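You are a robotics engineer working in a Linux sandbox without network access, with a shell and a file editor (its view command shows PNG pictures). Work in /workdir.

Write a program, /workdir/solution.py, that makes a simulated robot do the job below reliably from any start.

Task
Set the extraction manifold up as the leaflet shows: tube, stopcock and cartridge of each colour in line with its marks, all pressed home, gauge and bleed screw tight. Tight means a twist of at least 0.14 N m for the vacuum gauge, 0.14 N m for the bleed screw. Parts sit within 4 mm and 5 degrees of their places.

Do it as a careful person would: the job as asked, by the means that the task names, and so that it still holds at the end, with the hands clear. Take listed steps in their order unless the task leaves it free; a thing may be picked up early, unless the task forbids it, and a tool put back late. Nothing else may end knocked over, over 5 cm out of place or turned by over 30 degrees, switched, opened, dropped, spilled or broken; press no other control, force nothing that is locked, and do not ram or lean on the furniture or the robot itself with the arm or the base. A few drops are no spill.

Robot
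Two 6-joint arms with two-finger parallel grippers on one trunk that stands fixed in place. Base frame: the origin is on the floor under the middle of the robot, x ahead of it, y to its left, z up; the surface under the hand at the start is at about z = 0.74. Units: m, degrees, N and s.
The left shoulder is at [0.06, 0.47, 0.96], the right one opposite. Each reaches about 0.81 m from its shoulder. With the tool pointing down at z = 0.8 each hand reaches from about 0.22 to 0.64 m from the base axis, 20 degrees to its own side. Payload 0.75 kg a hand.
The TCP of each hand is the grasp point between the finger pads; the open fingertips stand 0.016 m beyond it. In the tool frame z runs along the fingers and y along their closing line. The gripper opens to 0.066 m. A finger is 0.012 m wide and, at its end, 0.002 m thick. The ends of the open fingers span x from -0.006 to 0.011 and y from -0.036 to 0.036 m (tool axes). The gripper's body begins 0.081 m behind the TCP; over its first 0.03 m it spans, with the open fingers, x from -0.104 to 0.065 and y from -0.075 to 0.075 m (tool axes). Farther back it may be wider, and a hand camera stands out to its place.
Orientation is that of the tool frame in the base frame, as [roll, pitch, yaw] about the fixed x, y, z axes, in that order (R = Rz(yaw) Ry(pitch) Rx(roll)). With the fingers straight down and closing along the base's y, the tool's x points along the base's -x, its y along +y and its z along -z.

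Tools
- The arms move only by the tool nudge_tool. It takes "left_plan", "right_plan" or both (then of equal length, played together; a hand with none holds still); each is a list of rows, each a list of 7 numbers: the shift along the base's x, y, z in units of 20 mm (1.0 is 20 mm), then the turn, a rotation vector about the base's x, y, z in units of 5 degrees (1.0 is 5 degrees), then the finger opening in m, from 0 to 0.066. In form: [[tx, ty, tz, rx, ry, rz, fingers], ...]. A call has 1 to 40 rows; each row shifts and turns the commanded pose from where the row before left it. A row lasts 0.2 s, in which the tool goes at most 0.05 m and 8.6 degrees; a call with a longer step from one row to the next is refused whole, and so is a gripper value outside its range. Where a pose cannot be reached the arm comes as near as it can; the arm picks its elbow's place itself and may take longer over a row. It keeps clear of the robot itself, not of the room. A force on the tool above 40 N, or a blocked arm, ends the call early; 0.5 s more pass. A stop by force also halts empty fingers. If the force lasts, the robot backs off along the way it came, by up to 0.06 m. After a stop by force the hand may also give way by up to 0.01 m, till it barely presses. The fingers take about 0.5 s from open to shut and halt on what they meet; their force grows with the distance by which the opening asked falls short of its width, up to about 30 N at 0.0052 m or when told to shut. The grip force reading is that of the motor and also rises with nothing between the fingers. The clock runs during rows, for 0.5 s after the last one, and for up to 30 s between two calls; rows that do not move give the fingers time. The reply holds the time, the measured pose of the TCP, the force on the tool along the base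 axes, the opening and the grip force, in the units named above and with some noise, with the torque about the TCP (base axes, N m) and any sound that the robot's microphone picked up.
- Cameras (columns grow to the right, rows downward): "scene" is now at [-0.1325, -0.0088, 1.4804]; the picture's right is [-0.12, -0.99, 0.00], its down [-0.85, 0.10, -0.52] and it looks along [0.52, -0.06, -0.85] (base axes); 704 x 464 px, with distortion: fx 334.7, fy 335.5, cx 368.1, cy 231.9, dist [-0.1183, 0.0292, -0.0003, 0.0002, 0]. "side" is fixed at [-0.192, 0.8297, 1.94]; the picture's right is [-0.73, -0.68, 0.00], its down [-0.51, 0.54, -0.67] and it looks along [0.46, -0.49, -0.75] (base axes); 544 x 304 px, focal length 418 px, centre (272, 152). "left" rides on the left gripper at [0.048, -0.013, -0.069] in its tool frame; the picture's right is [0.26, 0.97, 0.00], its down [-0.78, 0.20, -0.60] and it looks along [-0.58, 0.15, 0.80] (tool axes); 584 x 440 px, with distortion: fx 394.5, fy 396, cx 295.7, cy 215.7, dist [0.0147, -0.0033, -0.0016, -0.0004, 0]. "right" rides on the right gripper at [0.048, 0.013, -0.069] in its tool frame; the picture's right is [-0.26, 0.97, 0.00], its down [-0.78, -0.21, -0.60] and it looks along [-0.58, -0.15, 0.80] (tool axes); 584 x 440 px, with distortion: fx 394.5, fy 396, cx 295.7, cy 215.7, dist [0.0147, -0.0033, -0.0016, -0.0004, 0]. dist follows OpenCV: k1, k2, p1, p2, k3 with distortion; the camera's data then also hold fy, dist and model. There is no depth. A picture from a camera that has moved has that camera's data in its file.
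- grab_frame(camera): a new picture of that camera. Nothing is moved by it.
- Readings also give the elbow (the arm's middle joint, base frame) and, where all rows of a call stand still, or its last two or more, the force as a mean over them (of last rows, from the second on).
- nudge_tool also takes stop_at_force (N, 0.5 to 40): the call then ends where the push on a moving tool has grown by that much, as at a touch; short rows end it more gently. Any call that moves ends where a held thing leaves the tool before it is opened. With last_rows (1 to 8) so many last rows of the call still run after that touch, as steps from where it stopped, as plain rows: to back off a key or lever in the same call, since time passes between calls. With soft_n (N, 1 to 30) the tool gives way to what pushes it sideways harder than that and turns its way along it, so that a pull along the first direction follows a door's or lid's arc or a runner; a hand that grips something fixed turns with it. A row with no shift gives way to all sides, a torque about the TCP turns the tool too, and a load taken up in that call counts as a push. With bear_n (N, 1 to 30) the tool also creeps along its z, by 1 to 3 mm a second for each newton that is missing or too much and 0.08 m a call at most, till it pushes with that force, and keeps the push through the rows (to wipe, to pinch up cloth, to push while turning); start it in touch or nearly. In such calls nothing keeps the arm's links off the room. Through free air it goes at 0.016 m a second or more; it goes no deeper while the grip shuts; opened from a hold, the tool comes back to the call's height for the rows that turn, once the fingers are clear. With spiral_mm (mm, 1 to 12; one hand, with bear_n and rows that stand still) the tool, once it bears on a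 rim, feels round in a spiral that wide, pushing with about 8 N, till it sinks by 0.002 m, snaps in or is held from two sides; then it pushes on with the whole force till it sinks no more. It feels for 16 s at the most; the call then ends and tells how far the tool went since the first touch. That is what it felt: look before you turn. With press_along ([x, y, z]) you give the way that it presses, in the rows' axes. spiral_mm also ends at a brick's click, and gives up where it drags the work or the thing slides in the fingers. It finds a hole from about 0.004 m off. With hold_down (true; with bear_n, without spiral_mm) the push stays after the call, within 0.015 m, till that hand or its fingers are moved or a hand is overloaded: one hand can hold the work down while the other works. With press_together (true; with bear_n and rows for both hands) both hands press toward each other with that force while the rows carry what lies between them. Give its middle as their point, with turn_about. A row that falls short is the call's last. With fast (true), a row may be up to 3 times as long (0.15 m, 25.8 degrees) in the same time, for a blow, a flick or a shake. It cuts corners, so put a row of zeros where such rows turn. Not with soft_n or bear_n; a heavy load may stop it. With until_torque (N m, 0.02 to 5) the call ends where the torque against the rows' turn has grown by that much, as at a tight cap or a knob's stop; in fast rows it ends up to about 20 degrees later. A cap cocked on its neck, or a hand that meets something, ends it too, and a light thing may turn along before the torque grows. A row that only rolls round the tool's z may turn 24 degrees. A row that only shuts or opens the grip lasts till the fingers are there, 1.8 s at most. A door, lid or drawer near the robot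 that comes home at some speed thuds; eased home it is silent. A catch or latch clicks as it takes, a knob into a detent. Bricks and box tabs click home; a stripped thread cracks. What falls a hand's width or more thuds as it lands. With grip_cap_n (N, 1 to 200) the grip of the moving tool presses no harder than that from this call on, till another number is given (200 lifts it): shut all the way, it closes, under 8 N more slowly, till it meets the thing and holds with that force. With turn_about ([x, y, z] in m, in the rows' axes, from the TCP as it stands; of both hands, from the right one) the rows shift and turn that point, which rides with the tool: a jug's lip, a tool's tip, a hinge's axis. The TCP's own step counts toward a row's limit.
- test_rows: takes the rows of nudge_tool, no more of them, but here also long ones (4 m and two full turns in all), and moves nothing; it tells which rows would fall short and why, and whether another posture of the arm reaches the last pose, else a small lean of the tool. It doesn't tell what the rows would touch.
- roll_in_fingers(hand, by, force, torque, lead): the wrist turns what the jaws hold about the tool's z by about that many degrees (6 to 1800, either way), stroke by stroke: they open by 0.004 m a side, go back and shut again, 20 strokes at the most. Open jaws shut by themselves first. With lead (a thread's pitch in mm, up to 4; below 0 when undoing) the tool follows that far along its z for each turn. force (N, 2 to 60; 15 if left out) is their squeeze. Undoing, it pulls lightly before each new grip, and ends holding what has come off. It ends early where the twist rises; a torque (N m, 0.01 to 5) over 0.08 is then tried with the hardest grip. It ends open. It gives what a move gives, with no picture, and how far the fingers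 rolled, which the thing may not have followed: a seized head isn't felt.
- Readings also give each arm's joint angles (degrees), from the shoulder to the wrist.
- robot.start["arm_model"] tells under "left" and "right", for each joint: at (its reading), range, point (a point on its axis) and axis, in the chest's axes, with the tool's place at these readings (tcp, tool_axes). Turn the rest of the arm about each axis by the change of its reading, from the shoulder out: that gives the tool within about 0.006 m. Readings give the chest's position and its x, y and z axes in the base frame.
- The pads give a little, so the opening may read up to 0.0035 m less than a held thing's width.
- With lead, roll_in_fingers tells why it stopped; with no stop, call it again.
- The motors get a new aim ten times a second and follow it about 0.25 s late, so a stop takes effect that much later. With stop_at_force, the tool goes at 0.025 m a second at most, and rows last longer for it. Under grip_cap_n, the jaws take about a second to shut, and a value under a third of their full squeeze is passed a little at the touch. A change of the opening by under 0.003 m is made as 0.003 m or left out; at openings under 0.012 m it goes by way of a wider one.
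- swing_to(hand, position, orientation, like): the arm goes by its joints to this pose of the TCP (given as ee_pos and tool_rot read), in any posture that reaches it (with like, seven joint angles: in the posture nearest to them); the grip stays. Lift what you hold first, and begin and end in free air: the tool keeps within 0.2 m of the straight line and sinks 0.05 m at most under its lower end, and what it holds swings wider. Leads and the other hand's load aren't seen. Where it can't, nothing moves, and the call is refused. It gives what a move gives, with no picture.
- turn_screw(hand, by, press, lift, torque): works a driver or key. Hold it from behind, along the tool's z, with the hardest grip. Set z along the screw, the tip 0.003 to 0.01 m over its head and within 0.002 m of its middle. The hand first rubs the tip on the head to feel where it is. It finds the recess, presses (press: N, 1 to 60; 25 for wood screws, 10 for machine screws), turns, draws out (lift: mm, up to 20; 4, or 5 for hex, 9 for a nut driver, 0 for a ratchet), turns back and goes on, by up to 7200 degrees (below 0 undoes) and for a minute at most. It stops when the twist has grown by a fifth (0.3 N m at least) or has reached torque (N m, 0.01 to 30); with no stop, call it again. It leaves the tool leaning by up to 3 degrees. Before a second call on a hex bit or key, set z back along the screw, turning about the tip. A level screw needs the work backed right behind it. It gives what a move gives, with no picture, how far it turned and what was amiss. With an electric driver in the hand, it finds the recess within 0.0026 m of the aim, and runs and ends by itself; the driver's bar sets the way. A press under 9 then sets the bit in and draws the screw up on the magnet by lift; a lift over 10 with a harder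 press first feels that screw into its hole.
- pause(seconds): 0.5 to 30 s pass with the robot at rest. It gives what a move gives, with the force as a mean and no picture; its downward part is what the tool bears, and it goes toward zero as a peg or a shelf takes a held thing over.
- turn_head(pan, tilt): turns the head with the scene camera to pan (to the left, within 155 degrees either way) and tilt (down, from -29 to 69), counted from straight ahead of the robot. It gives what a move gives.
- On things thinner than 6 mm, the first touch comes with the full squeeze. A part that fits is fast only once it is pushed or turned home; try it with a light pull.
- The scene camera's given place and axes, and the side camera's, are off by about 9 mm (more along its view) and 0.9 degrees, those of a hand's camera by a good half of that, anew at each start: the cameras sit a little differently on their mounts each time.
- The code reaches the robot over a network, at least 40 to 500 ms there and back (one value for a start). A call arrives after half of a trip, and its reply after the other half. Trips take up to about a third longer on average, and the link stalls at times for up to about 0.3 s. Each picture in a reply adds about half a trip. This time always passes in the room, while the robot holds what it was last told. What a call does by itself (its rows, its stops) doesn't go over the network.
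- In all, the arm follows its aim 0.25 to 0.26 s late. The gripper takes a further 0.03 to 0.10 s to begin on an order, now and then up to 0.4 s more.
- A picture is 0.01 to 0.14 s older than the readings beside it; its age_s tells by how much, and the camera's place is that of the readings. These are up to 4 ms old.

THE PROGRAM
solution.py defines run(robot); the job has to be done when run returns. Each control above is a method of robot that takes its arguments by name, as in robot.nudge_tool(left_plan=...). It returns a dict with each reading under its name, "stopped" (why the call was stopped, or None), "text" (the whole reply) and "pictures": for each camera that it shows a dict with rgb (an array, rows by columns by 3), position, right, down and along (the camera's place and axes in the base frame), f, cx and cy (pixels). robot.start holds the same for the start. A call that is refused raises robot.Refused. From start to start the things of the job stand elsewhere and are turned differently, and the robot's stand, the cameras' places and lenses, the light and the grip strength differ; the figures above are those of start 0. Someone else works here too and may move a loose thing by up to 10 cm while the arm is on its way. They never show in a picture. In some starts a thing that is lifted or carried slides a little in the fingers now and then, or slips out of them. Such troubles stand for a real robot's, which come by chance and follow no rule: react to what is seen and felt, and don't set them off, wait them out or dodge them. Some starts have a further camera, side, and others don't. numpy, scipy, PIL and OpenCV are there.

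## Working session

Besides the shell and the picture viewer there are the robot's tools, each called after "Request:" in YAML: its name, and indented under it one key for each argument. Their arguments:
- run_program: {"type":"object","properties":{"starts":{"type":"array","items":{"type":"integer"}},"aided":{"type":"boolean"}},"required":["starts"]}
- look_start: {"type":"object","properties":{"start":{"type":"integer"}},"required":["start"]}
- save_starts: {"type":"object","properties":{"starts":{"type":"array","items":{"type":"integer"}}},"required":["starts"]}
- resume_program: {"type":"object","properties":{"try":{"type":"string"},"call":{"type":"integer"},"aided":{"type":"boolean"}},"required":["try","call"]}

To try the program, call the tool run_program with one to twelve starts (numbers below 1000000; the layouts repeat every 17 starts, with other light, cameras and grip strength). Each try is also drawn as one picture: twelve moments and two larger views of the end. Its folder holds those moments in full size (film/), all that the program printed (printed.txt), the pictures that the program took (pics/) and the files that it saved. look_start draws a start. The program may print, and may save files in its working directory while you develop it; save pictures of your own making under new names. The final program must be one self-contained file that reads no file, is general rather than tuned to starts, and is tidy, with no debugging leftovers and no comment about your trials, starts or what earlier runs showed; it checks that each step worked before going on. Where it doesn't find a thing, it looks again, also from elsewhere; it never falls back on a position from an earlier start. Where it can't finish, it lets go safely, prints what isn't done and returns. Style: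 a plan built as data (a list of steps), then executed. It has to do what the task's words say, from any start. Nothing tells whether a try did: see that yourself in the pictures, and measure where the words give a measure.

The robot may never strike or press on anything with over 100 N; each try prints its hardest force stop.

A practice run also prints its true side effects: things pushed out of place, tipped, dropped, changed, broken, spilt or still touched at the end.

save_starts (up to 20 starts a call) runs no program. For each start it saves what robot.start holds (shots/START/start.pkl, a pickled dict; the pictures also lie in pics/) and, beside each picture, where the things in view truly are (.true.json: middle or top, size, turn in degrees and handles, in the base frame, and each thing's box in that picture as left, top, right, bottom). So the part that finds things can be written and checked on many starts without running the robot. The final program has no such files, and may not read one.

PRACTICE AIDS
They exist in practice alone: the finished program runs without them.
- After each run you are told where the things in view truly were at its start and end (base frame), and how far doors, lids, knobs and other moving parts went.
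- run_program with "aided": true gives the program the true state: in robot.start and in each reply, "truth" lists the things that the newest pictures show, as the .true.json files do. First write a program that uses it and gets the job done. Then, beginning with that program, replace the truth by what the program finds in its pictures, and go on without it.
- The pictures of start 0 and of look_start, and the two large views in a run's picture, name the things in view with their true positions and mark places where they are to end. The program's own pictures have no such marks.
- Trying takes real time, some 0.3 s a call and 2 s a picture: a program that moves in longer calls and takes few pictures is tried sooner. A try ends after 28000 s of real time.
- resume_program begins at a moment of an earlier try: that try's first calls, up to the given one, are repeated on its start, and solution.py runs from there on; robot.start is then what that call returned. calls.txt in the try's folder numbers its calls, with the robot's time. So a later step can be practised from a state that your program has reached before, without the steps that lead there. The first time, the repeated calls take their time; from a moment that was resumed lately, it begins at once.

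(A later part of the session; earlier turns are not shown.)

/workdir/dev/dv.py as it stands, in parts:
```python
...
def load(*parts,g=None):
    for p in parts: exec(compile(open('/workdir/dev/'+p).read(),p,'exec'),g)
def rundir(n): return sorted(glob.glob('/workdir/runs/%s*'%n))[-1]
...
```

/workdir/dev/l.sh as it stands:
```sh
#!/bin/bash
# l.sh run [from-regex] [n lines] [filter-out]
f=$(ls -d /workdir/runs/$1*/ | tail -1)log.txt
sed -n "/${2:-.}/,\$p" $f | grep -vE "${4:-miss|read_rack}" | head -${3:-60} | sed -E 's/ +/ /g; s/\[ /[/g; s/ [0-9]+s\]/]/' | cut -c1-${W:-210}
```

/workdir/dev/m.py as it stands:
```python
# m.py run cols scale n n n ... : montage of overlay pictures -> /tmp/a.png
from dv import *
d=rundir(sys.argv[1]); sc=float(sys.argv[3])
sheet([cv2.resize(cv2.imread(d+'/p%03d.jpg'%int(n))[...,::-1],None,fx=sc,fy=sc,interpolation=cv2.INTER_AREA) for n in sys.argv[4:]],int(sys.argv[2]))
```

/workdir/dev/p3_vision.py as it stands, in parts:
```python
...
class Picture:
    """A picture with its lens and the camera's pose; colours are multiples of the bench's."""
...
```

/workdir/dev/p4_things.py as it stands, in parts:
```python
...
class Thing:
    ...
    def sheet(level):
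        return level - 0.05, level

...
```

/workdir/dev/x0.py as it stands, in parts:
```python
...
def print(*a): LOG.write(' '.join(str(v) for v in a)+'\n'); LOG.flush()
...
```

```bash
cd /workdir/dev && ls /workdir/runs | tail -8; ls /workdir/runs/030_start2 | grep -v jpg | tr '\n' ' '; echo; W=190 ./l.sh 030_start2 'CK 561' 130 'miss|read_rack'
```

```text
025_start2
026_start2
027_start2
028_start2
029_start2
030_start0
030_start2
030_start4
calls.txt ck0.pkl ck107.pkl ck132.pkl ck161.pkl ck186.pkl ck210.pkl ck247.pkl ck273.pkl ck327.pkl ck349.pkl ck37.pkl ck439.pkl ck462.pkl ck485.pkl ck50.pkl ck511.pkl ck538.pkl ck561.pkl ck581.pkl ck594.pkl ck613.pkl ck78.pkl film film.png fits.pkl log.txt pics printed.txt solution.py 
[561] CK 561 step 9
[561] ###### 10 press the cartridges home
[561] CK 561 step 10
[561] CK 561 step 10
[561] ===== purple cartridge left cost 0.18 tilt 28 head -0 turns 0 30
[562] nudge r 25 go<travel<park<engage F [8. 0.3 1.8] w22.7 z1032.7
[563] nudge l 30 go<travel<approach<fetch F [2.1 -0.5 3.8] w26.2 z855.1
[564] fit p185 find<look<approach<fetch s0.92 w0.92 d1.06 n126 ch [0.8 -0.2 0.6] [0.1 0.2 0.1]
[565] nudge l 5 go<approach<fetch<fit F [-8.7 3.6 1.8] w26.2 z834.5
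[566] fit p186 find<look<approach<fetch s0.93 w0.93 d0.71 n132 ch [-0.5 0.2 0.2] [0.1 0.1 0.1]
[567] nudge l 6 go<approach<fetch<fit F [1.5 0.2 3. ] w26.2 z798.1
[568] nudge l 3 go<approach<fetch<fit F [-6. 2.4 -0.8] w26.2 z800.1
[569] nudge l 3 go<approach<fetch<fit F [6.3 -0.7 -0.4] w26.2 z798.7
[570] fit p187 find<look<approach<fetch s0.91 w0.88 d0.37 n200 ch [0.8 -0.1 -0. ] [0. 0. -0.1]
[571] nudge l 3 go<approach<fetch<fit F [-8.4 2.3 1.3] w26.2 z800.3
[572] fit p188 find<look<approach<fetch s0.90 w0.87 d0.40 n181 ch [0.1 0. -0.2] [-0. 0.1 -0.1]
[573] nudge l 1 grip<close_on<fetch<fit F [-6.3 1.3 -0.2] w14.2 z800.7
[574] nudge l 8 go<rise<fetch<fit F [-1.1 -0.4 -5.7] w14.2 z839.4
[575] fit p189 regard_load<fetch<fit s0.76 w0.58 d1.01 n109 ch [-0.8 0.9 0.3] [0.1 0.3 -0.1]
[576] nudge l 28 go<travel<approach<insert F [-4.3 12.9 -3.1] w14.2 z974.5
[577] fit p190 regard_load<look<approach<insert s0.58 w0.42 d1.14 n108 ch [-0.6 0.9 0.1] [0.3 0.4 -0.1]
[577] fit p190 find<look<approach<insert s0.73 w0.48 d2.51 n56 ch [-2.4 1.4 0.1] [0. 0. 0.]
[577] fit p190 find<look<approach<insert s0.10 w0.07 d3.26 n121 ch [2.4 3.2 0.2] [0. 0. -0.1]
[577] fit p190 find<look<approach<insert s0.11 w0.02 d2.91 n220 ch [0.9 1. 0.1] [-0. -0. 0.9]
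[577] fit p190 find<look<approach<insert s0.09 w0.06 d2.81 n371 ch [-5. 3. 0.1] [-0. -0. 1.2]
[577] TROUBLE Lost the lid was not found @ look:1092<approach:1535<insert:1597<deliver:1854<fit:1846
[577] TRUE manifold tank [0.31, -0.028, 0.787] -91.0 0 [0.74, 0.835]
[578] nudge l 8 go<rise<recover F [-3.8 11.2 -4.4] w14.2 z1018.7
[579] nudge l 33 go<travel<park<engage F [-5.7 -0.4 -5.4] w14.2 z1035.2
[580] nudge r 26 go<travel<seek<inspect F [1. 2.4 4.3] w65.9 z989.3
[581] fit p191 find<seek<inspect<recover s0.95 w0.87 d0.59 n543 ch [-0.3 0.6 0.9] [0.2 -0.1 -0.1]
[581] CK 581 step 10
[582] nudge l 34 go<travel<approach<insert F [0.3 -1.5 4.2] w14.2 z968.1
[583] fit p192 regard_load<look<approach<insert s0.66 w0.51 d1.12 n106 ch [-0.7 0.9 0.2] [0.1 0.3 -0. ]
[583] fit p192 find<look<approach<insert s0.81 w0.66 d2.29 n65 ch [-2.2 0.9 0.4] [-0.1 -0.1 0. ]
[584] nudge l 4 go<approach<insert<deliver F [-6.3 14.2 -2.5] w14.2 z965.0
[585] fit p193 regard_load<look<approach<insert s0.63 w0.47 d1.14 n108 ch [-0.7 0.9 0.2] [0.1 0.3 -0. ]
[585] fit p193 find<look<approach<insert s0.73 w0.64 d1.95 n28 ch [-0.2 -0.5 0.1] [-0. -0. 0.]
[586] nudge l 4 go<approach<insert<deliver F [2.9 -10.1 3.3] w14.2 z956.3
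[587] fit p194 regard_load<look<approach<insert s0.63 w0.46 d1.15 n108 ch [-0.7 0.9 0.1] [0.1 0.4 -0. ]
[587] fit p194 find<look<approach<insert s0.75 w0.52 d1.79 n42 ch [-0.3 0.1 0. ] [-0. -0. 0.1]
[587] over (0.8 -0.5 13.6|0.2 0.1 -0.1)
[587] TRUE unseen lid purple cartridge
[588] nudge l 6 lower<insert<deliver<fit F [0.8 -5.5 15.8] w14.2 z952.4
[589] nudge l 5 press<insert<deliver<fit F [-4. 8.1 15.7] w14.2 z952.5
[590] nudge l 5 press<insert<deliver<fit F [0.4 -2.4 26. ] w14.2 z952.5
[591] nudge l 4 press<insert<deliver<fit F [1. -2.1 2.4] w14.2 z952.3
[592] fit p195 regard_load<load_over<insert<deliver s0.63 w0.48 d1.04 n107 ch [-0.8 1. 0.4] [0.1 1.1 -0. ]
[592] load (3.0 -1.0 10.0|-0.5 -0.8 0.1) slid (-2.0 0.1 -0.7|0.1 1.0 -0.2)
[592] TROUBLE Trouble the purple cartridge did not go into its hole @ insert:1609<deliver:1854<fit:1846
[592] TRUE manifold tank [0.31, -0.028, 0.787] -91.0 0 [0.74, 0.835]
[593] nudge l 8 go<rise<recover F [-0.9 1.5 -4.6] w14.2 z995.4
[594] nudge r 8 go<rise<recover F [1. 0.2 -6.4] w65.9 z1035.3
[594] CK 594 step 10
[595] nudge l 6 go<travel<approach<insert F [3.4 -6.8 2.9] w14.2 z966.4
[596] nudge l 3 go<travel<approach<insert F [4.4 -13.1 0.5] w14.2 z971.5
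[597] fit p196 regard_load<look<approach<insert s0.66 w0.49 d1.07 n106 ch [-0.7 0.9 0.3] [0.1 1.1 -0. ]
[597] fit p196 find<look<approach<insert s0.78 w0.60 d2.39 n56 ch [-0.1 0.2 0. ] [-0. -0.1 0. ]
[598] nudge l 5 go<approach<insert<deliver F [-5.8 14.4 -3.5] w14.2 z974.3
[599] nudge l 3 go<approach<insert<deliver F [-1.2 4. 1.4] w14.2 z968.4
[600] fit p197 regard_load<look<approach<insert s0.69 w0.53 d1.06 n106 ch [-0.7 0.9 0.3] [0.1 1.1 -0. ]
[600] fit p197 find<look<approach<insert s0.67 w0.62 d2.07 n22 ch [-0.1 0.2 0.1] [-0. -0. 0.]
[601] nudge l 4 go<approach<insert<deliver F [0.8 -1.2 3.6] w14.2 z957.0
[602] fit p198 regard_load<look<approach<insert s0.66 w0.51 d1.05 n108 ch [-0.7 0.9 0.3] [0.1 1.1 -0. ]
[602] fit p198 find<look<approach<insert s0.73 w0.51 d1.81 n38 ch [-0. -0.6 0.1] [-0. -0.1 -0. ]
[603] nudge l 3 go<approach<insert<deliver F [-2.4 5.9 0.3] w14.2 z956.1
[604] nudge l 3 go<approach<insert<deliver F [3.3 -6.9 5.7] w14.2 z951.8
[605] nudge l 3 go<approach<insert<deliver F [-5.3 14.4 -3.2] w14.2 z955.4
[606] fit p199 regard_load<look<approach<insert s0.65 w0.52 d1.04 n108 ch [-0.8 1. 0.4] [0.1 1.1 -0. ]
[606] fit p199 find<look<approach<insert s0.75 w0.55 d1.80 n39 ch [-0.5 -0.2 -0.1] [-0. -0. 0.1]
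[606] over (0.4 0.2 12.8|0.1 0.0 -0.2)
[606] TRUE unseen lid purple cartridge
[607] nudge l 5 lower<insert<deliver<fit F [1.6 -4.7 13.9] w14.2 z949.5
[608] nudge l 5 press<insert<deliver<fit F [-1.2 2.4 14.2] w14.2 z949.4
[609] nudge l 5 press<insert<deliver<fit F [0.5 1. 19.6] w14.2 z948.7
[610] nudge l 4 press<insert<deliver<fit F [4.6 -11.7 5.9] w14.2 z948.3
[611] fit p200 regard_load<load_over<insert<deliver s0.68 w0.58 d1.06 n109 ch [-0.8 1. 0.6] [0.1 2.7 -0. ]
[611] load (0.5 0.1 5.9|-0.1 0.4 0.2) slid (-3.9 0.0 -0.4|0.1 2.7 -0.2)
[611] TROUBLE Trouble the purple cartridge did not go into its hole @ insert:1609<deliver:1854<fit:1846
[611] TRUE manifold tank [0.31, -0.028, 0.787] -91.0 0 [0.74, 0.835]
[612] nudge l 8 go<rise<recover F [-0.5 -0.5 -9.1] w14.2 z985.8
[613] nudge r 8 go<rise<recover F [0.5 -1.4 -5.1] w65.9 z1086.0
[613] CK 613 step 10
[614] nudge l 6 go<travel<approach<insert F [4. -17.7 5.9] w14.2 z968.3
[615] nudge l 3 go<travel<approach<insert F [1. -4.3 -6.9] w14.2 z979.8
[616] fit p201 regard_load<look<approach<insert s0.67 w0.47 d1.38 n107 ch [-0.2 0.8 -0. ] [-0. -0.2 0.1]
[616] fit p201 find<look<approach<insert s0.49 w0.27 d3.47 n36 ch [-1. 9.4 0.4] [0.1 -0. 1.8]
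[616] fit p201 find<look<approach<insert s0.12 w0.09 d4.19 n86 ch [1.7 -7.7 -0. ] [-0. -0. 1.8]
[616] fit p201 find<look<approach<insert s0.11 w0.09 d3.10 n127 ch [-4.3 -1.3 -0.4] [0. -0. -0.3]
[616] fit p201 find<look<approach<insert s0.10 w0.03 d2.28 n298 ch [-1.7 -3.9 -0.2] [-0. 0. -0.7]
[616] TROUBLE Lost the lid was not found @ look:1092<approach:1535<insert:1597<deliver:1854<fit:1846
[616] TRUE manifold tank [0.31, -0.028, 0.787] -91.0 0 [0.74, 0.835]
[617] nudge l 8 go<rise<recover F [0.6 -0.2 -9.2] w14.2 z1022.6
[618] nudge r 8 go<rise<recover F [0. -10.4 -6.8] w65.9 z1134.9
[619] nudge l 32 go<travel<park<engage F [-6.4 0.6 -3.7] w13.9 z1038.4 heard: thud
[620] nudge r 9 go<travel<seek<inspect F [0.1 2.2 4.4] w65.9 z992.1
[621] fit p202 find<seek<inspect<recover s0.30 w0.14 d1.41 n551 ch [-3.1 -12. -1.2] [-0. -0.1 2.5]
[621] fit p202 find<seek<inspect<recover s0.22 w0.16 d1.43 n476 ch [1.7 -9.9 -0.7] [0. -0. 0.7]
[621] fit p202 find<seek<inspect<recover s0.23 w0.18 d1.85 n448 ch [-0.3 -0.2 -0.1] [0. -0. 0.3]
[621] fit p202 find<seek<inspect<recover s0.22 w0.08 d1.73 n561 ch [0.2 -8.9 -0.7] [0.1 -0.1 2.5]
[622] nudge r 9 go<travel<seek<inspect F [-0.6 10.4 2.1] w65.9 z996.8
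[623] fit p203 find<seek<inspect<recover s0.32 w0.19 d1.44 n496 ch [-0.2 -8.9 -1.5] [-0.3 -0. 0.2]
[623] fit p203 find<seek<inspect<recover s0.22 w0.21 d2.09 n375 ch [-1.8 -5.2 -0.5] [0.1 -0. 1.7]
[623] fit p203 find<seek<inspect<recover s0.24 w0.07 d1.92 n507 ch [-0.3 -6.9 -0.2] [0. -0.1 3.9]
[623] fit p203 find<seek<inspect<recover s0.21 w0.16 d1.44 n523 ch [-3.6 -5.2 -0.1] [0. 0. -2.5]
[624] nudge r 9 go<travel<seek<inspect F [0.1 3.2 3.4] w65.9 z993.4
[625] fit p204 find<seek<inspect<recover s0.25 w0.17 d1.49 n451 ch [-2. -8.1 -0.9] [-0.1 0. -1. ]
[625] fit p204 find<seek<inspect<recover s0.24 w0.18 d1.94 n440 ch [-6.8 -10.9 -0.3] [-0. -0.1 0.3]
[625] fit p204 find<seek<inspect<recover s0.30 w0.27 d2.31 n333 ch [0.9 -3.7 -0.2] [0. -0. -0.2]
[625] fit p204 find<seek<inspect<recover s0.23 w0.15 d1.43 n540 ch [-5.2 4. 0.2] [-0. -0. 0.7]
[625] TROUBLE Lost the lid was not found @ seek:1704<inspect:1707<recover:1913
[625] TRUE manifold tank [0.31, -0.028, 0.787] -91.0 0 [0.74, 0.835]
[626] nudge r 8 go<rise<recover F [0.4 1.3 -6.8] w65.9 z1046.2
[627] nudge r 15 go<travel<seek<inspect F [0.5 1.7 4.2] w65.9 z993.8
[628] fit p205 find<seek<inspect<recover s0.34 w0.16 d1.38 n550 ch [-2. -8.6 -1.8] [-0.1 -0.1 1. ]
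[628] fit p205 find<seek<inspect<recover s0.21 w0.13 d1.45 n474 ch [2.3 -8.6 -0.5] [0. 0. 0.5]
[628] fit p205 find<seek<inspect<recover s0.28 w0.13 d1.34 n571 ch [-8.6 -10.3 -0. ] [0.3 0. 0.1]
[628] fit p205 find<seek<inspect<recover s0.23 w0.14 d1.87 n440 ch [-1.6 2. -0.3] [0. -0.1 0.8]
[629] nudge r 9 go<travel<seek<inspect F [0. 5.4 1.7] w65.9 z987.0
[630] fit p206 find<seek<inspect<recover s0.33 w0.23 d1.29 n499 ch [1.6 -10.9 -0.4] [-0. -0.1 -0. ]
[630] fit p206 find<seek<inspect<recover s0.24 w0.07 d1.90 n516 ch [-0.6 -6.8 -0.7] [-0. -0. 6.]
[630] fit p206 find<seek<inspect<recover s0.20 w0.16 d1.44 n606 ch [-2.8 -2.2 -0. ] [-0. -0. 0.4]
[630] fit p206 find<seek<inspect<recover s0.24 w0.21 d1.96 n443 ch [2.4 0.3 0. ] [0.1 -0. 0.8]
[631] nudge r 9 go<travel<seek<inspect F [2.8 7.3 0.6] w65.9 z998.3
[632] fit p207 find<seek<inspect<recover s0.26 w0.18 d1.60 n436 ch [-2.2 -8.4 -0.2] [0. -0. -0.9]
[632] fit p207 find<seek<inspect<recover s0.25 w0.12 d2.21 n428 ch [-2. 2.7 0.5] [0. -0. 4.6]
[632] fit p207 find<seek<inspect<recover s0.24 w0.21 d2.49 n295 ch [2.9 3.3 0. ] [-0. 0. 1.7]
[632] fit p207 find<seek<inspect<recover s0.24 w0.15 d1.93 n421 ch [1.6 9.7 -0. ] [-0. 0.1 -0.5]
[632] TROUBLE Lost the lid was not found @ seek:1704<inspect:1707<recover:1913
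[632] TRUE manifold tank [0.31, -0.028, 0.787] -91.0 0 [0.74, 0.835]
```

```bash
cd /workdir/dev && python m.py 030_start2 3 0.9 190 191 194 195 199 200
```

```text
(no output)
```

View /tmp/a.png

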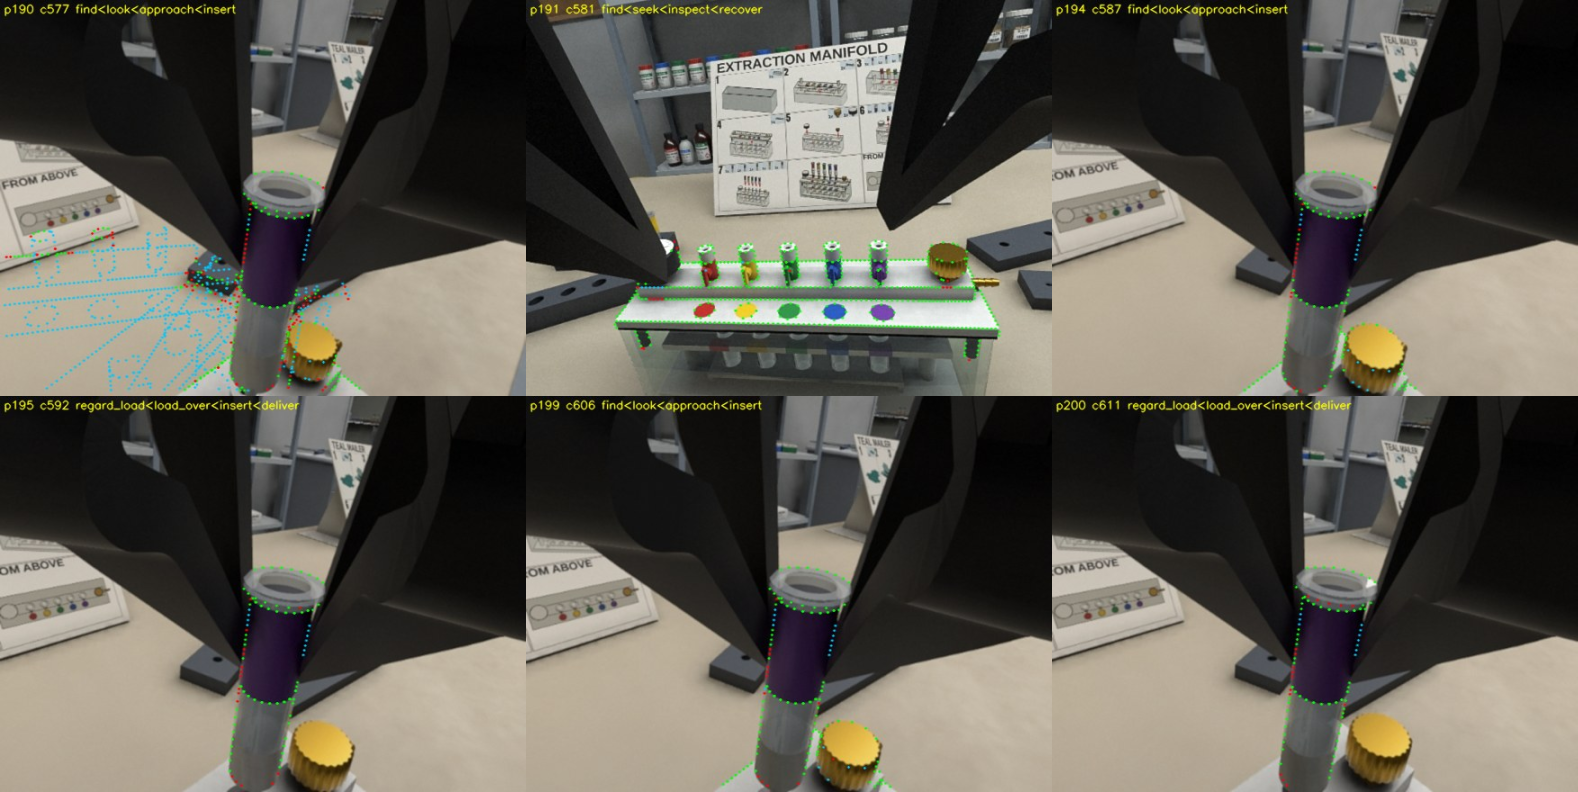

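```bash
cd /workdir/runs && for r in 02[5-9]* 030*; do echo "== $r"; grep -nE "=====.*(cartridge|stopcock)|over \(|load \(|snap|CHECK (stop|cart)|TRUE.*(stopcock|cartridge) in" $r/log.txt | sed -n '/=====/,$p' | sed -E 's/ +/ /g; s/\[ /[/g; s/ [0-9]+s\]/]/' | cut -c1-170; done
```

```text
== 025_start2
== 026_start2
225:[313] ===== red stopcock right cost 0.06 tilt 10 turns 0 0
256:[329] over (-0.1 0.7 12.1|0.1 0.0 -0.1) grip (-0.4 0.8 34.6|-147.7 93.3 11.0)
257:[329] TRUE red stopcock in lid [-74. -3.3 138. ] yaw 8.0 tilts 0 1 foot [0.86, 0.896] base [0.311, -0.033, 0.832] -91.0
263:[331] TRUE red stopcock in lid [-73.9 -4.3 133. ] yaw 8.0 tilts 0 2 foot [0.855, 0.892] base [0.311, -0.033, 0.832] -91.0
265:[333] nudge r 5 press<insert<fit F [1.8 4.5 23.7] w10.6 z881.6 heard: snap
271:[335] TRUE red stopcock in lid [-72.9 -4.3 127. ] yaw 8.0 tilts 0 1 foot [0.849, 0.885] base [0.311, -0.033, 0.832] -91.0
280:[339] TRUE red stopcock in lid [-72.9 -5.3 127. ] yaw 8.0 tilts 0 0 foot [0.849, 0.885] base [0.311, -0.033, 0.832] -91.0
282:[339] ===== yellow stopcock right cost 0.04 tilt 0 turns 0 0
309:[354] over (0.4 -0.6 12.1|-0.2 -0.1 0.1) grip (-0.3 1.1 35.5|140.1 -112.9 0.7)
310:[354] TRUE yellow stopcock in lid [-38.9 -5.7 139. ] yaw 0.0 tilts 0 1 foot [0.861, 0.897] base [0.311, -0.033, 0.832] -91.0
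315:[356] TRUE yellow stopcock in lid [-39.9 -4.7 128. ] yaw 0.0 tilts 0 0 foot [0.85, 0.886] base [0.311, -0.033, 0.832] -91.0
318:[359] nudge r 5 press<insert<fit F [-5.1 -8.8 19.3] w10.7 z883.9 heard: snap
324:[361] TRUE yellow stopcock in lid [-39.9 -4.7 128. ] yaw -1.0 tilts 0 0 foot [0.85, 0.886] base [0.311, -0.033, 0.832] -91.0
333:[365] TRUE yellow stopcock in lid [-39.9 -4.7 127. ] yaw -1.0 tilts 0 0 foot [0.849, 0.885] base [0.311, -0.033, 0.832] -91.0
335:[365] ===== green stopcock right cost 0.03 tilt 0 turns 0 0
372:[385] over (-0.8 0.1 13.0|0.2 -0.0 -0.3) grip (-0.7 3.1 34.3|139.7 -113.1 0.3)
373:[385] TRUE green stopcock in lid [-5.9 -4.1 140. ] yaw 0.0 tilts 0 1 foot [0.862, 0.898] base [0.311, -0.033, 0.832] -91.0
378:[387] TRUE green stopcock in lid [-5.9 -4.1 128. ] yaw 0.0 tilts 0 1 foot [0.85, 0.886] base [0.311, -0.033, 0.832] -91.0
382:[391] nudge r 5 press<insert<fit F [-0.8 -1.2 23.7] w10.7 z882.2 heard: snap
388:[393] TRUE green stopcock in lid [-5.9 -5.1 128. ] yaw -1.0 tilts 0 0 foot [0.85, 0.886] base [0.311, -0.034, 0.833] -91.0
397:[397] TRUE green stopcock in lid [-5.9 -5.1 127. ] yaw -1.0 tilts 0 0 foot [0.849, 0.885] base [0.311, -0.034, 0.832] -91.0
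399:[397] ===== blue stopcock right cost 0.03 tilt 0 turns 0 0
433:[415] over (-0.3 -0.0 11.5|-0.1 -0.2 0.2) grip (-0.4 0.3 36.9|-140.4 112.4 0.5)
434:[415] TRUE blue stopcock in lid [28.1 -5.5 141. ] yaw 1.0 tilts 0 1 foot [0.862, 0.899] base [0.311, -0.034, 0.832] -91.0
440:[417] TRUE blue stopcock in lid [27.1 -5.5 134. ] yaw 1.0 tilts 0 1 foot [0.855, 0.892] base [0.311, -0.034, 0.832] -91.0
443:[420] nudge r 5 press<insert<fit F [-0.1 -3.2 18.3] w10.7 z883.4 heard: snap
450:[422] TRUE blue stopcock in lid [28.1 -4.5 127. ] yaw 0.0 tilts 0 1 foot [0.849, 0.885] base [0.31, -0.034, 0.832] -91.0
459:[426] TRUE blue stopcock in lid [28.1 -4.5 127. ] yaw 0.0 tilts 0 0 foot [0.849, 0.885] base [0.31, -0.034, 0.832] -91.0
461:[426] ===== purple stopcock right cost 0.03 tilt 0 turns 0 0
488:[441] over (0.1 -0.4 11.4|0.0 -0.0 0.0) grip (-0.2 1.2 33.8|140.0 -112.6 0.9)
497:[446] nudge r 5 press<insert<fit F [-2.5 -3.6 23.3] w10.7 z883.3 heard: snap
516:[452] ===== purple cartridge left cost 0.18 tilt 28 turns 0 30
546:[469] over (-0.7 0.8 11.3|0.0 0.2 0.5) grip (-1.0 -0.1 64.9|0.2 151.3 0.2)
555:[474] nudge l 5 press<insert<fit F [-1.6 7. 18. ] w14.2 z944.7 heard: snap
== 027_start2
== 028_start2
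== 029_start2
== 030_start0
== 030_start2
890:[439] ===== red stopcock right cost 0.07 tilt 10 head 115 turns 0 0
918:[455] over (0.5 0.7 10.0|-0.2 -0.2 -0.1)
919:[455] TRUE red stopcock in lid [-73. -3.3 136. ] yaw -1.0 tilts 0 1 foot [0.858, 0.894] base [0.31, -0.035, 0.832] -91.0
922:[457] nudge r 5 press<insert<deliver<fit F [-3.7 -5.9 12.8] w10.6 z881.8 heard: snap
930:[461] CHECK stopcock (-0.1 0.1 0.2|-0.1 -0.0 3.0) s0.73
931:[461] TRUE red stopcock in lid [-73.9 -4.3 127. ] yaw 3.0 tilts 0 0 foot [0.849, 0.885] base [0.31, -0.035, 0.832] -91.0
935:[462] ===== yellow stopcock right cost 0.05 tilt 0 head 102 turns 0 0
964:[477] over (0.3 0.2 11.6|0.1 -0.1 -0.5)
965:[477] TRUE yellow stopcock in lid [-39.9 -4.7 138. ] yaw -1.0 tilts 0 1 foot [0.86, 0.896] base [0.31, -0.035, 0.832] -91.0
969:[480] nudge r 5 press<insert<deliver<fit F [3.3 3.2 22.9] w10.6 z882.3 heard: snap
977:[484] CHECK stopcock (-0.1 -0.0 0.2|0.1 -0.0 -1.1) s0.88
978:[484] TRUE yellow stopcock in lid [-39.9 -3.7 127. ] yaw -1.0 tilts 0 0 foot [0.849, 0.885] base [0.309, -0.035, 0.832] -91.0
982:[485] ===== green stopcock right cost 0.04 tilt 0 head 102 turns 0 0
1015:[503] over (-0.4 0.2 12.7|0.0 -0.0 -0.2)
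1016:[503] TRUE green stopcock in lid [-5.9 -4.1 139. ] yaw -1.0 tilts 0 1 foot [0.861, 0.898] base [0.309, -0.035, 0.832] -91.0
1020:[506] nudge r 5 press<insert<deliver<fit F [4.5 6.1 22.2] w10.4 z880.0 heard: snap
1028:[510] CHECK stopcock (-0.1 0.0 0.0|-0.0 0.0 -2.5) s0.87
1029:[510] TRUE green stopcock in lid [-5.9 -4.1 127. ] yaw -3.0 tilts 0 0 foot [0.849, 0.885] base [0.309, -0.035, 0.832] -91.0
1033:[511] ===== blue stopcock right cost 0.03 tilt 0 head 102 turns 0 0
1070:[530] over (-0.3 0.0 11.3|-0.3 0.1 -0.3)
1071:[530] TRUE blue stopcock in lid [28.1 -3.5 138. ] yaw 0.0 tilts 0 2 foot [0.859, 0.896] base [0.309, -0.035, 0.832] -91.0
1075:[533] nudge r 5 press<insert<deliver<fit F [3.4 5.1 22.2] w10.4 z881.1 heard: snap
1083:[537] CHECK stopcock (-0.1 0.0 -0.1|-0.0 0.2 -2.5) s0.84
1084:[537] TRUE blue stopcock in lid [28.1 -4.5 127. ] yaw -3.0 tilts 0 0 foot [0.849, 0.885] base [0.309, -0.035, 0.832] -91.0
1088:[538] ===== purple stopcock right cost 0.03 tilt 0 head 102 turns 0 0
1116:[553] over (0.3 -0.5 11.2|-0.1 0.1 0.1)
1121:[556] nudge r 5 press<insert<deliver<fit F [1.7 1.1 20.5] w10.7 z882.6 heard: snap
1129:[560] CHECK stopcock (0.0 0.0 0.0|-0.0 0.2 -2.0) s0.84
1137:[561] ===== purple cartridge left cost 0.18 tilt 28 head -0 turns 0 30
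1189:[587] over (0.8 -0.5 13.6|0.2 0.1 -0.1)
1198:[592] load (3.0 -1.0 10.0|-0.5 -0.8 0.1) slid (-2.0 0.1 -0.7|0.1 1.0 -0.2)
1230:[606] over (0.4 0.2 12.8|0.1 0.0 -0.2)
1239:[611] load (0.5 0.1 5.9|-0.1 0.4 0.2) slid (-3.9 0.0 -0.4|0.1 2.7 -0.2)
== 030_start4
```

```bash
cd /workdir/dev && W=200 ./l.sh 030_start0 '###### 7' 48 'read_rack'; grep -hE -A14 "===== (gauge|bleed)" /workdir/runs/02[5-9]*/log.txt >/dev/null; for r in /workdir/runs/02[5-9]* /workdir/runs/030_start2; do sed -n '/===== gauge/,/===== red stop/p' $r/log.txt | grep -E "=====|over \(|load \(|lower<|press<|TRUE (gauge|bleed)" | head -14 | sed -E 's/ +/ /g; s/\[ /[/g; s/ [0-9]+s\]/]/' | cut -c1-150; done
```

```text
[241] ###### 7 screw the gauge in
[241] CK 241 step 7
[241] CK 241 step 7
[241] ===== gauge right cost 0.13 tilt 30 head -0 turns 105 150
[242] nudge l 25 go<travel<park<engage F [-0.7 -0.6 3.6] w66.0 z1028.8
[242] miss [-1.7 2.9 -0.7] [0.2 -0.1 0.1]
[243] nudge r 29 go<travel<approach<fetch F [3.1 1. 3.6] w54.0 z849.2
[243] miss [2.8 -1. 3.8] [0. -0.5 -0.3]
[244] fit p96 find<look<approach<fetch s0.80 w0.54 d0.62 n95 ch [-0.4 0.3 1.5] [-0.1 -0. 0.3]
[245] nudge r 6 go<approach<fetch<fit F [-10.8 -1.6 2.8] w54.0 z824.2
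[245] miss [-0. -0.2 1.7] [-0.1 -0.3 -0.1]
[246] fit p97 find<look<approach<fetch s0.70 w0.45 d0.42 n110 ch [-0.1 -0.1 0.3] [-0.1 -0.1 -0. ]
[247] nudge r 6 go<approach<fetch<fit F [3. -0.7 2.7] w54.0 z788.1
[247] miss [-0.9 -1.3 0.4] [-0.3 -0.2 -0.3]
[248] nudge r 3 go<approach<fetch<fit F [-10.7 -3.5 2. ] w54.0 z787.6
[248] miss [0.3 1.2 -0.1] [0.2 0.2 -0.1]
[249] fit p98 find<look<approach<fetch s0.81 w0.69 d0.32 n190 ch [-0.7 -0.3 -0.3] [0. 0. 0.1]
[250] nudge r 1 grip<close_on<fetch<fit F [-9.8 -3.4 1.9] w38.2 z788.0
[251] nudge r 8 go<rise<fetch<fit F [-1.9 -0.5 -5.2] w38.2 z837.1
[251] miss [-2.1 1. -1. ] [0.2 0.4 0. ]
[252] fit p99 regard_load<fetch<fit<screw_in s0.62 w0.58 d0.69 n58 ch [-0.4 0.5 0.2] [0.1 0.1 -0.1]
[253] nudge r 33 go<travel<approach<insert F [-8.5 -14.1 -1.4] w38.2 z916.6
[253] miss [-0.6 -0.6 -2.3] [-0.3 0.1 0. ]
[254] fit p100 regard_load<look<approach<insert s0.65 w0.52 d0.64 n57 ch [-0.3 0.4 0.2] [0.1 0.5 -0. ]
[254] fit p100 find<look<approach<insert s0.91 w0.69 d1.46 n110 ch [1.1 -0. -0. ] [-0. 0. -0.3]
[255] nudge r 5 go<approach<insert<deliver F [-8.7 -15.1 -1.7] w38.2 z909.3
[255] miss [1.7 -0.2 -0.4] [0. -0.1 -0.1]
[256] fit p101 regard_load<look<approach<insert s0.66 w0.52 d0.64 n57 ch [-0.3 0.5 0.2] [0.1 0.5 -0. ]
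[256] fit p101 find<look<approach<insert s0.87 w0.84 d1.19 n101 ch [0.2 -0.2 -0.2] [-0. 0. 0.]
[257] nudge r 4 go<approach<insert<deliver F [3. 3. 3.6] w38.2 z898.4
[257] miss [0.3 0.8 -0.1] [-0.1 0.1 0.2]
[258] fit p102 regard_load<look<approach<insert s0.69 w0.59 d0.65 n57 ch [-0.3 0.4 0.1] [0. 0.5 -0. ]
[258] fit p102 find<look<approach<insert s0.88 w0.79 d1.21 n121 ch [-0.3 -0. 0.5] [0. 0. 0.1]
[258] over (0.6 -0.1 4.9|-0.0 0.1 0.2)
[258] TRUE unseen lid gauge
[259] nudge r 4 lower<insert<deliver<fit F [3.5 4.4 13. ] w38.2 z896.1
[259] miss [0.6 2. 4.1] [0.5 -0.2 -0.5]
[260] fit p103 regard_load<load_over<insert<deliver s0.65 w0.53 d0.68 n52 ch [0.1 0.5 0.4] [-0.1 2.7 0.1]
[260] load (1.4 0.3 2.8|-0.1 1.7 -0.4) slid (-1.9 -0.2 0.3|-0.3 2.5 0.3)
[261] nudge r 1 grip<let_go<insert<deliver F [1.5 2.7 3.5] w54.2 z893.5 heard: thud
[262] nudge r 5 go<rise<let_go<insert F [0.4 -1.4 -5.6] w54.2 z918.3
[262] miss [1.3 0.8 -0.2] [0.2 -0.2 -0. ]
[263] fit p104 check_part<insert<deliver<fit s0.34 w0.05 d1.64 n88 ch [1.1 -0.1 -0.6] [-0. 0. -0.1]
[263] fit p104 check_part<insert<deliver<fit s0.02 w0.01 d1.91 n54 ch [0. -0.1 -1.2] [0.1 0. 0. ]
[263] CHECK gauge (0.0 -0.1 -1.2|0.1 0.0 0.0) s0.02
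[263] TROUBLE Trouble the gauge is not in its place @ check_part:1632<insert:1616<deliver:1854<fit:1846<screw_in:1901
[263] TRUE manifold tank [0.389, -0.017, 0.787] -85.0 0 [0.74, 0.835]
[264] nudge r 8 go<rise<recover F [-1. -2. -5.7] w54.2 z969.9
[237] ===== gauge right cost 0.06 tilt 20 turns 75 150
[254] over (-0.5 -0.5 10.8|-0.1 0.1 -0.1) grip (0.6 0.0 36.8|0.0 160.5 0.2)
[255] nudge r 5 lower<insert<fit F [2.9 3.4 11.5] w38.2 z889.6
[257] nudge r 5 press<insert<fit F [3.5 8.4 17.5] w38.2 z889.5
[258] nudge r 3 press<insert<fit F [0.8 0.3 0.3] w38.2 z891.7
[275] ===== bleed screw right cost 0.00 tilt 0 turns 90 150
[294] over (1.0 0.3 12.7|0.1 -0.1 -0.1) grip (0.1 0.4 37.5|1.2 177.9 0.4)
[295] nudge r 5 lower<insert<fit F [0.4 0.7 18.7] w24.6 z890.0
[297] nudge r 5 press<insert<fit F [1.4 0. 19.8] w24.6 z889.9
[298] nudge r 3 press<insert<fit F [-0.7 0.1 -3.6] w24.6 z890.2
[313] ===== red stopcock right cost 0.06 tilt 10 turns 0 0
[247] ===== gauge right cost 0.06 tilt 20 head -0 turns 75 150
[267] over (-0.8 -0.0 4.2|-0.1 0.2 -0.1)
[268] nudge r 4 lower<insert<deliver<fit F [0.7 1.7 8.2] w38.2 z892.3
[269] load (0.9 0.1 0.9|0.0 -0.2 -0.0) slid (-0.2 -0.1 -0.8|-0.1 0.2 0.2)
[327] ===== bleed screw right cost 0.00 tilt 0 head -0 turns 90 150
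[343] over (0.8 -0.3 5.4|0.1 0.1 -0.0)
[344] nudge r 4 lower<insert<deliver<fit F [2.1 1.8 16.4] w24.5 z889.4
[345] load (2.4 -0.9 2.4|-0.1 -0.1 0.0) slid (-2.3 -0.2 -0.1|-0.1 4.4 0.7)
[439] ===== red stopcock right cost 0.07 tilt 10 head 115 turns 0 0
```

```bash
cd /workdir/dev && W=200 ./l.sh 030_start2 '===== bleed' 52 'read_rack' | tail -32;  W=200 ./l.sh 030_start2 '^\[604 ' 22 'read_rack'; python m.py 030_start0 3 0.9 102 103 104
```

```text
[339] fit p122 find<look<approach<insert s0.87 w0.83 d0.87 n145 ch [3.9 -1.1 -0.6] [-0.2 0. 0.1]
[340] nudge r 6 go<approach<insert<deliver F [1.9 2.3 2.5] w24.6 z903.1
[340] miss [-0. 0.1 -0.3] [-0.1 0.1 0.1]
[341] fit p123 regard_load<look<approach<insert s0.67 w0.61 d1.12 n37 ch [0.1 -0.1 -0.1] [0.1 0.3 0. ]
[341] fit p123 find<look<approach<insert s0.89 w0.80 d0.44 n232 ch [0.1 -0.1 -0.5] [-0.1 -0.1 -0.2]
[342] nudge r 4 go<approach<insert<deliver F [1.2 2.3 3.6] w24.6 z892.4
[342] miss [0.4 0.4 0.4] [-0.2 0.1 0. ]
[343] fit p124 regard_load<look<approach<insert s0.67 w0.64 d1.28 n37 ch [0.3 -0.3 -0.3] [0.1 0.3 0. ]
[343] fit p124 find<look<approach<insert s0.80 w0.73 d0.41 n247 ch [0. -0. 0.3] [-0.1 -0.1 0. ]
[343] over (0.8 -0.3 5.4|0.1 0.1 -0.0)
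[343] TRUE unseen lid bleed screw
[344] nudge r 4 lower<insert<deliver<fit F [2.1 1.8 16.4] w24.5 z889.4
[344] miss [1.9 1.5 3.9] [0.4 -0.3 0. ]
[345] fit p125 regard_load<load_over<insert<deliver s0.60 w0.60 d1.29 n37 ch [0.5 -0.3 -0.3] [0.1 0.6 0. ]
[345] load (2.4 -0.9 2.4|-0.1 -0.1 0.0) slid (-2.3 -0.2 -0.1|-0.1 4.4 0.7)
[346] nudge r 1 grip<let_go<insert<deliver F [-0.6 0.5 -0.5] w40.5 z889.6
[347] nudge r 5 go<rise<let_go<insert F [-0.2 -1.7 -5.6] w40.5 z914.1
[347] miss [-0.3 0.9 -0.5] [0.1 -0.2 -0.1]
[348] fit p126 check_part<insert<deliver<fit s0.89 w0.64 d0.43 n277 ch [-0.5 0.3 -0.8] [-0.3 -0.1 -0. ]
[348] fit p126 check_part<insert<deliver<fit s0.43 w0.23 d1.64 n32 ch [0.1 -0. 0.9] [0. 0.1 0. ]
[348] CHECK bleed screw (0.1 -0.0 0.9|0.0 0.1 0.0) s0.43
[348] TRUE unseen lid bleed screw
[349] nudge r 5 go<rise<insert<deliver F [0.2 -1. -5.9] w40.5 z938.9
[349] miss [-1. -0.5 -0.2] [-0.2 0.1 -0.2]
[349] CK 349 step 8
[350] nudge r 22 go<travel<approach<tighten F [-3.1 -2.1 -0.1] w40.5 z948.6
[350] miss [0.7 1.4 -1.2] [-0.1 -0.1 -0. ]
[351] fit p127 find<look<approach<tighten s0.87 w0.72 d0.94 n256 ch [0.1 -1.2 0.3] [0.3 0.3 -0.1]
[352] nudge r 6 go<approach<tighten<screw_in F [3. 1.5 3.9] w40.5 z916.5
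[352] miss [0.1 0. 1.4] [-0. -0.2 0.3]
[353] fit p128 find<look<approach<tighten s0.82 w0.59 d0.55 n276 ch [-0.1 0.3 -0.3] [0.2 0.1 0.1]
[354] nudge r 6 go<approach<tighten<screw_in F [0.6 1.3 4.1] w40.5 z886.0
[604] nudge l 3 go<approach<insert<deliver F [3.3 -6.9 5.7] w14.2 z951.8
[604] miss [-0.3 0.6 -2.9] [-0.1 -0.1 -0.1]
[605] nudge l 3 go<approach<insert<deliver F [-5.3 14.4 -3.2] w14.2 z955.4
[605] miss [0.1 0.1 0.7] [-0. -0. -0.1]
[606] fit p199 regard_load<look<approach<insert s0.65 w0.52 d1.04 n108 ch [-0.8 1. 0.4] [0.1 1.1 -0. ]
[606] fit p199 find<look<approach<insert s0.75 w0.55 d1.80 n39 ch [-0.5 -0.2 -0.1] [-0. -0. 0.1]
[606] over (0.4 0.2 12.8|0.1 0.0 -0.2)
[606] TRUE unseen lid purple cartridge
[607] nudge l 5 lower<insert<deliver<fit F [1.6 -4.7 13.9] w14.2 z949.5
[607] miss [0.9 -1.3 8.4] [-0.9 -0.4 -0. ]
[608] nudge l 5 press<insert<deliver<fit F [-1.2 2.4 14.2] w14.2 z949.4
[609] nudge l 5 press<insert<deliver<fit F [0.5 1. 19.6] w14.2 z948.7
[610] nudge l 4 press<insert<deliver<fit F [4.6 -11.7 5.9] w14.2 z948.3
[610] miss [0.4 0.1 -0.4] [-0.1 0. 0.1]
[611] fit p200 regard_load<load_over<insert<deliver s0.68 w0.58 d1.06 n109 ch [-0.8 1. 0.6] [0.1 2.7 -0. ]
[611] load (0.5 0.1 5.9|-0.1 0.4 0.2) slid (-3.9 0.0 -0.4|0.1 2.7 -0.2)
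[611] TROUBLE Trouble the purple cartridge did not go into its hole @ insert:1609<deliver:1854<fit:1846
[611] TRUE manifold tank [0.31, -0.028, 0.787] -91.0 0 [0.74, 0.835]
[612] nudge l 8 go<rise<recover F [-0.5 -0.5 -9.1] w14.2 z985.8
[612] miss [1.5 0.7 -12.6] [1.1 0.5 0.1]
[613] nudge r 8 go<rise<recover F [0.5 -1.4 -5.1] w65.9 z1086.0
[613] miss [0.5 -0.4 0.7] [0. -0. -0.4]
```

View /tmp/a.png

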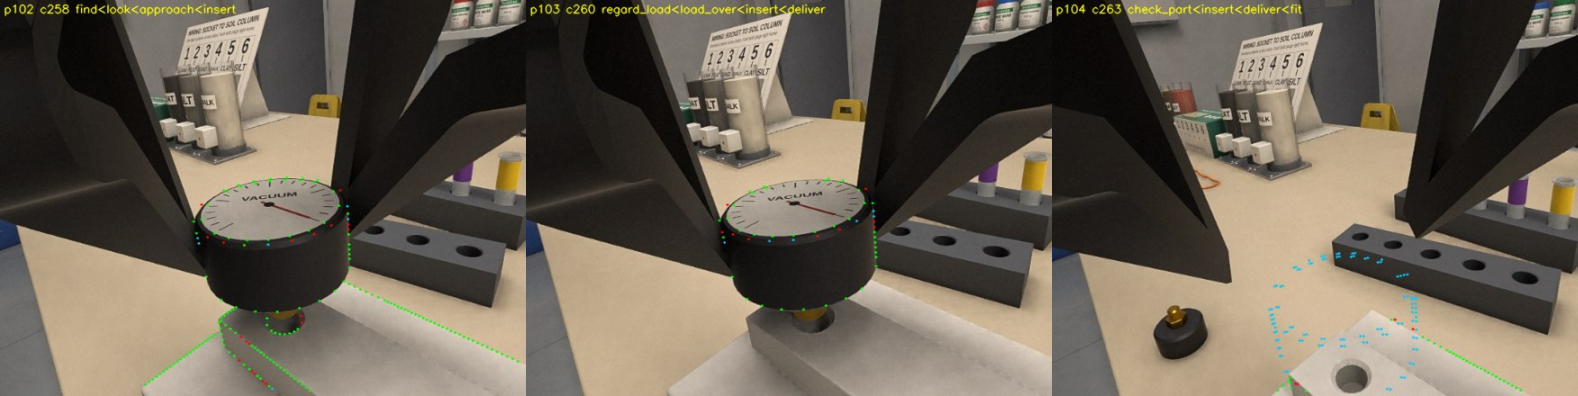

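```bash
cd /workdir/dev && cat > fl.py <<'E'
# loader for fits.pkl: L=Run('030_start0'); L.fits ; L.picture(rec)
from dv import *
import re
G={'__name__':'sol'}
load('p1_base.py','p2_solids.py','p3_vision.py','p4_things.py','p5_arm.py','p6_bench.py','p7_hand.py','p8_racks.py','p9_plan.py','p10_fitter.py','p11_crew.py',g=G)
G.update(log=lambda *a:None)
globals().update({k:v for k,v in G.items() if not k.startswith('__')})
class U(pickle.Unpickler):
    def persistent_load(self,p): return None if p=='robot' else G[p]
class Run:
    def __init__(s,n):
        s.d=rundir(n); s.fits=U(open(s.d+'/fits.pkl','rb')).load()
        s.files=sorted(glob.glob(s.d+'/pics/*.png'),key=lambda f:int(re.search(r'(\d+)_[^/]*$',f).group(1)))
    def by(s,n): return [r for r in s.fits if r['n']==n]
    def data(s,k):
        f=s.files[k]; d=json.load(open(f[:-4]+'.json')); d['rgb']=np.array(Image.open(f).convert('RGB')); return d
    def raw(s,n): return s.data(s.by(n)[0]['k'])['rgb'][::-1,::-1]
    def picture(s,r): return Picture(s.data(r['k']),r['frame'],r['bench'])
    def ck(s,c): return U(open(s.d+'/ck%d.pkl'%c,'rb')).load()[0]
E
ls ../runs/030_start0/pics | head -8; cat ../runs/030_start0/pics/$(ls ../runs/030_start0/pics | head -1 | sed s/png/json/) | head -c 600; python - <<'E'
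from fl import *
L=Run('030_start0'); print(len(L.files),L.fits[-1]['k'])
ims=[]
for n,(x,y) in ((102,(310,330)),(103,(310,330)),(104,(330,380)),(104,(140,360))):
    im=L.raw(n)[y-60:y+60,x-70:x+70]; ims.append(cv2.resize(im,None,fx=3,fy=3,interpolation=cv2.INTER_CUBIC))
ims=[(255*(i/255.)**0.7).astype('uint8') for i in ims]
sheet(ims,4)
E
```

```text
000_left.json
000_left.png
000_right.json
000_right.png
000_scene.json
000_scene.png
000_side.json
000_side.png
{"position": [0.3194, 0.6524, 1.0433], "right": [-0.2557, 0.9667, -0.0086], "down": [0.7947, 0.2153, 0.5675], "along": [0.5505, 0.1383, -0.8233], "f": 394.5, "cx": 295.7, "cy": 215.7, "fy": 396.0, "dist": [0.0147, -0.0033, -0.0016, -0.0004, 0], "model": "radial", "age_s": 0.099}124 119
```

View /tmp/a.png

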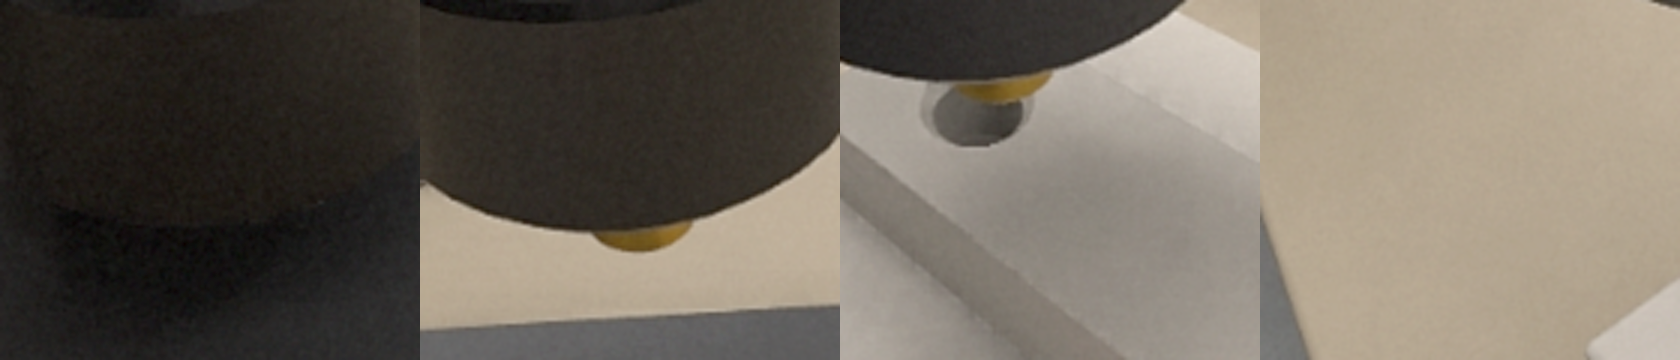

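```bash
cd /workdir/dev && sed -i "s|s.files=sorted(glob.glob(s.d+'/pics/\*.png')|s.files=sorted([f for f in glob.glob(s.d+'/pics/*.png') if '/000_' not in f]|" fl.py && python - <<'E'
from fl import *
L=Run('030_start0'); print(len(L.files),L.fits[-1]['k'])
ims=[]
for n,(x,y) in ((102,(310,350)),(103,(310,350)),(104,(330,380)),(104,(140,360))):
    im=L.raw(n)[y-60:y+60,x-70:x+70]; ims.append(cv2.resize(im,None,fx=3,fy=3,interpolation=cv2.INTER_CUBIC))
ims=[(255*(i/255.)**0.7).astype('uint8') for i in ims]
sheet(ims,4)
E
```

```text
120 119
```

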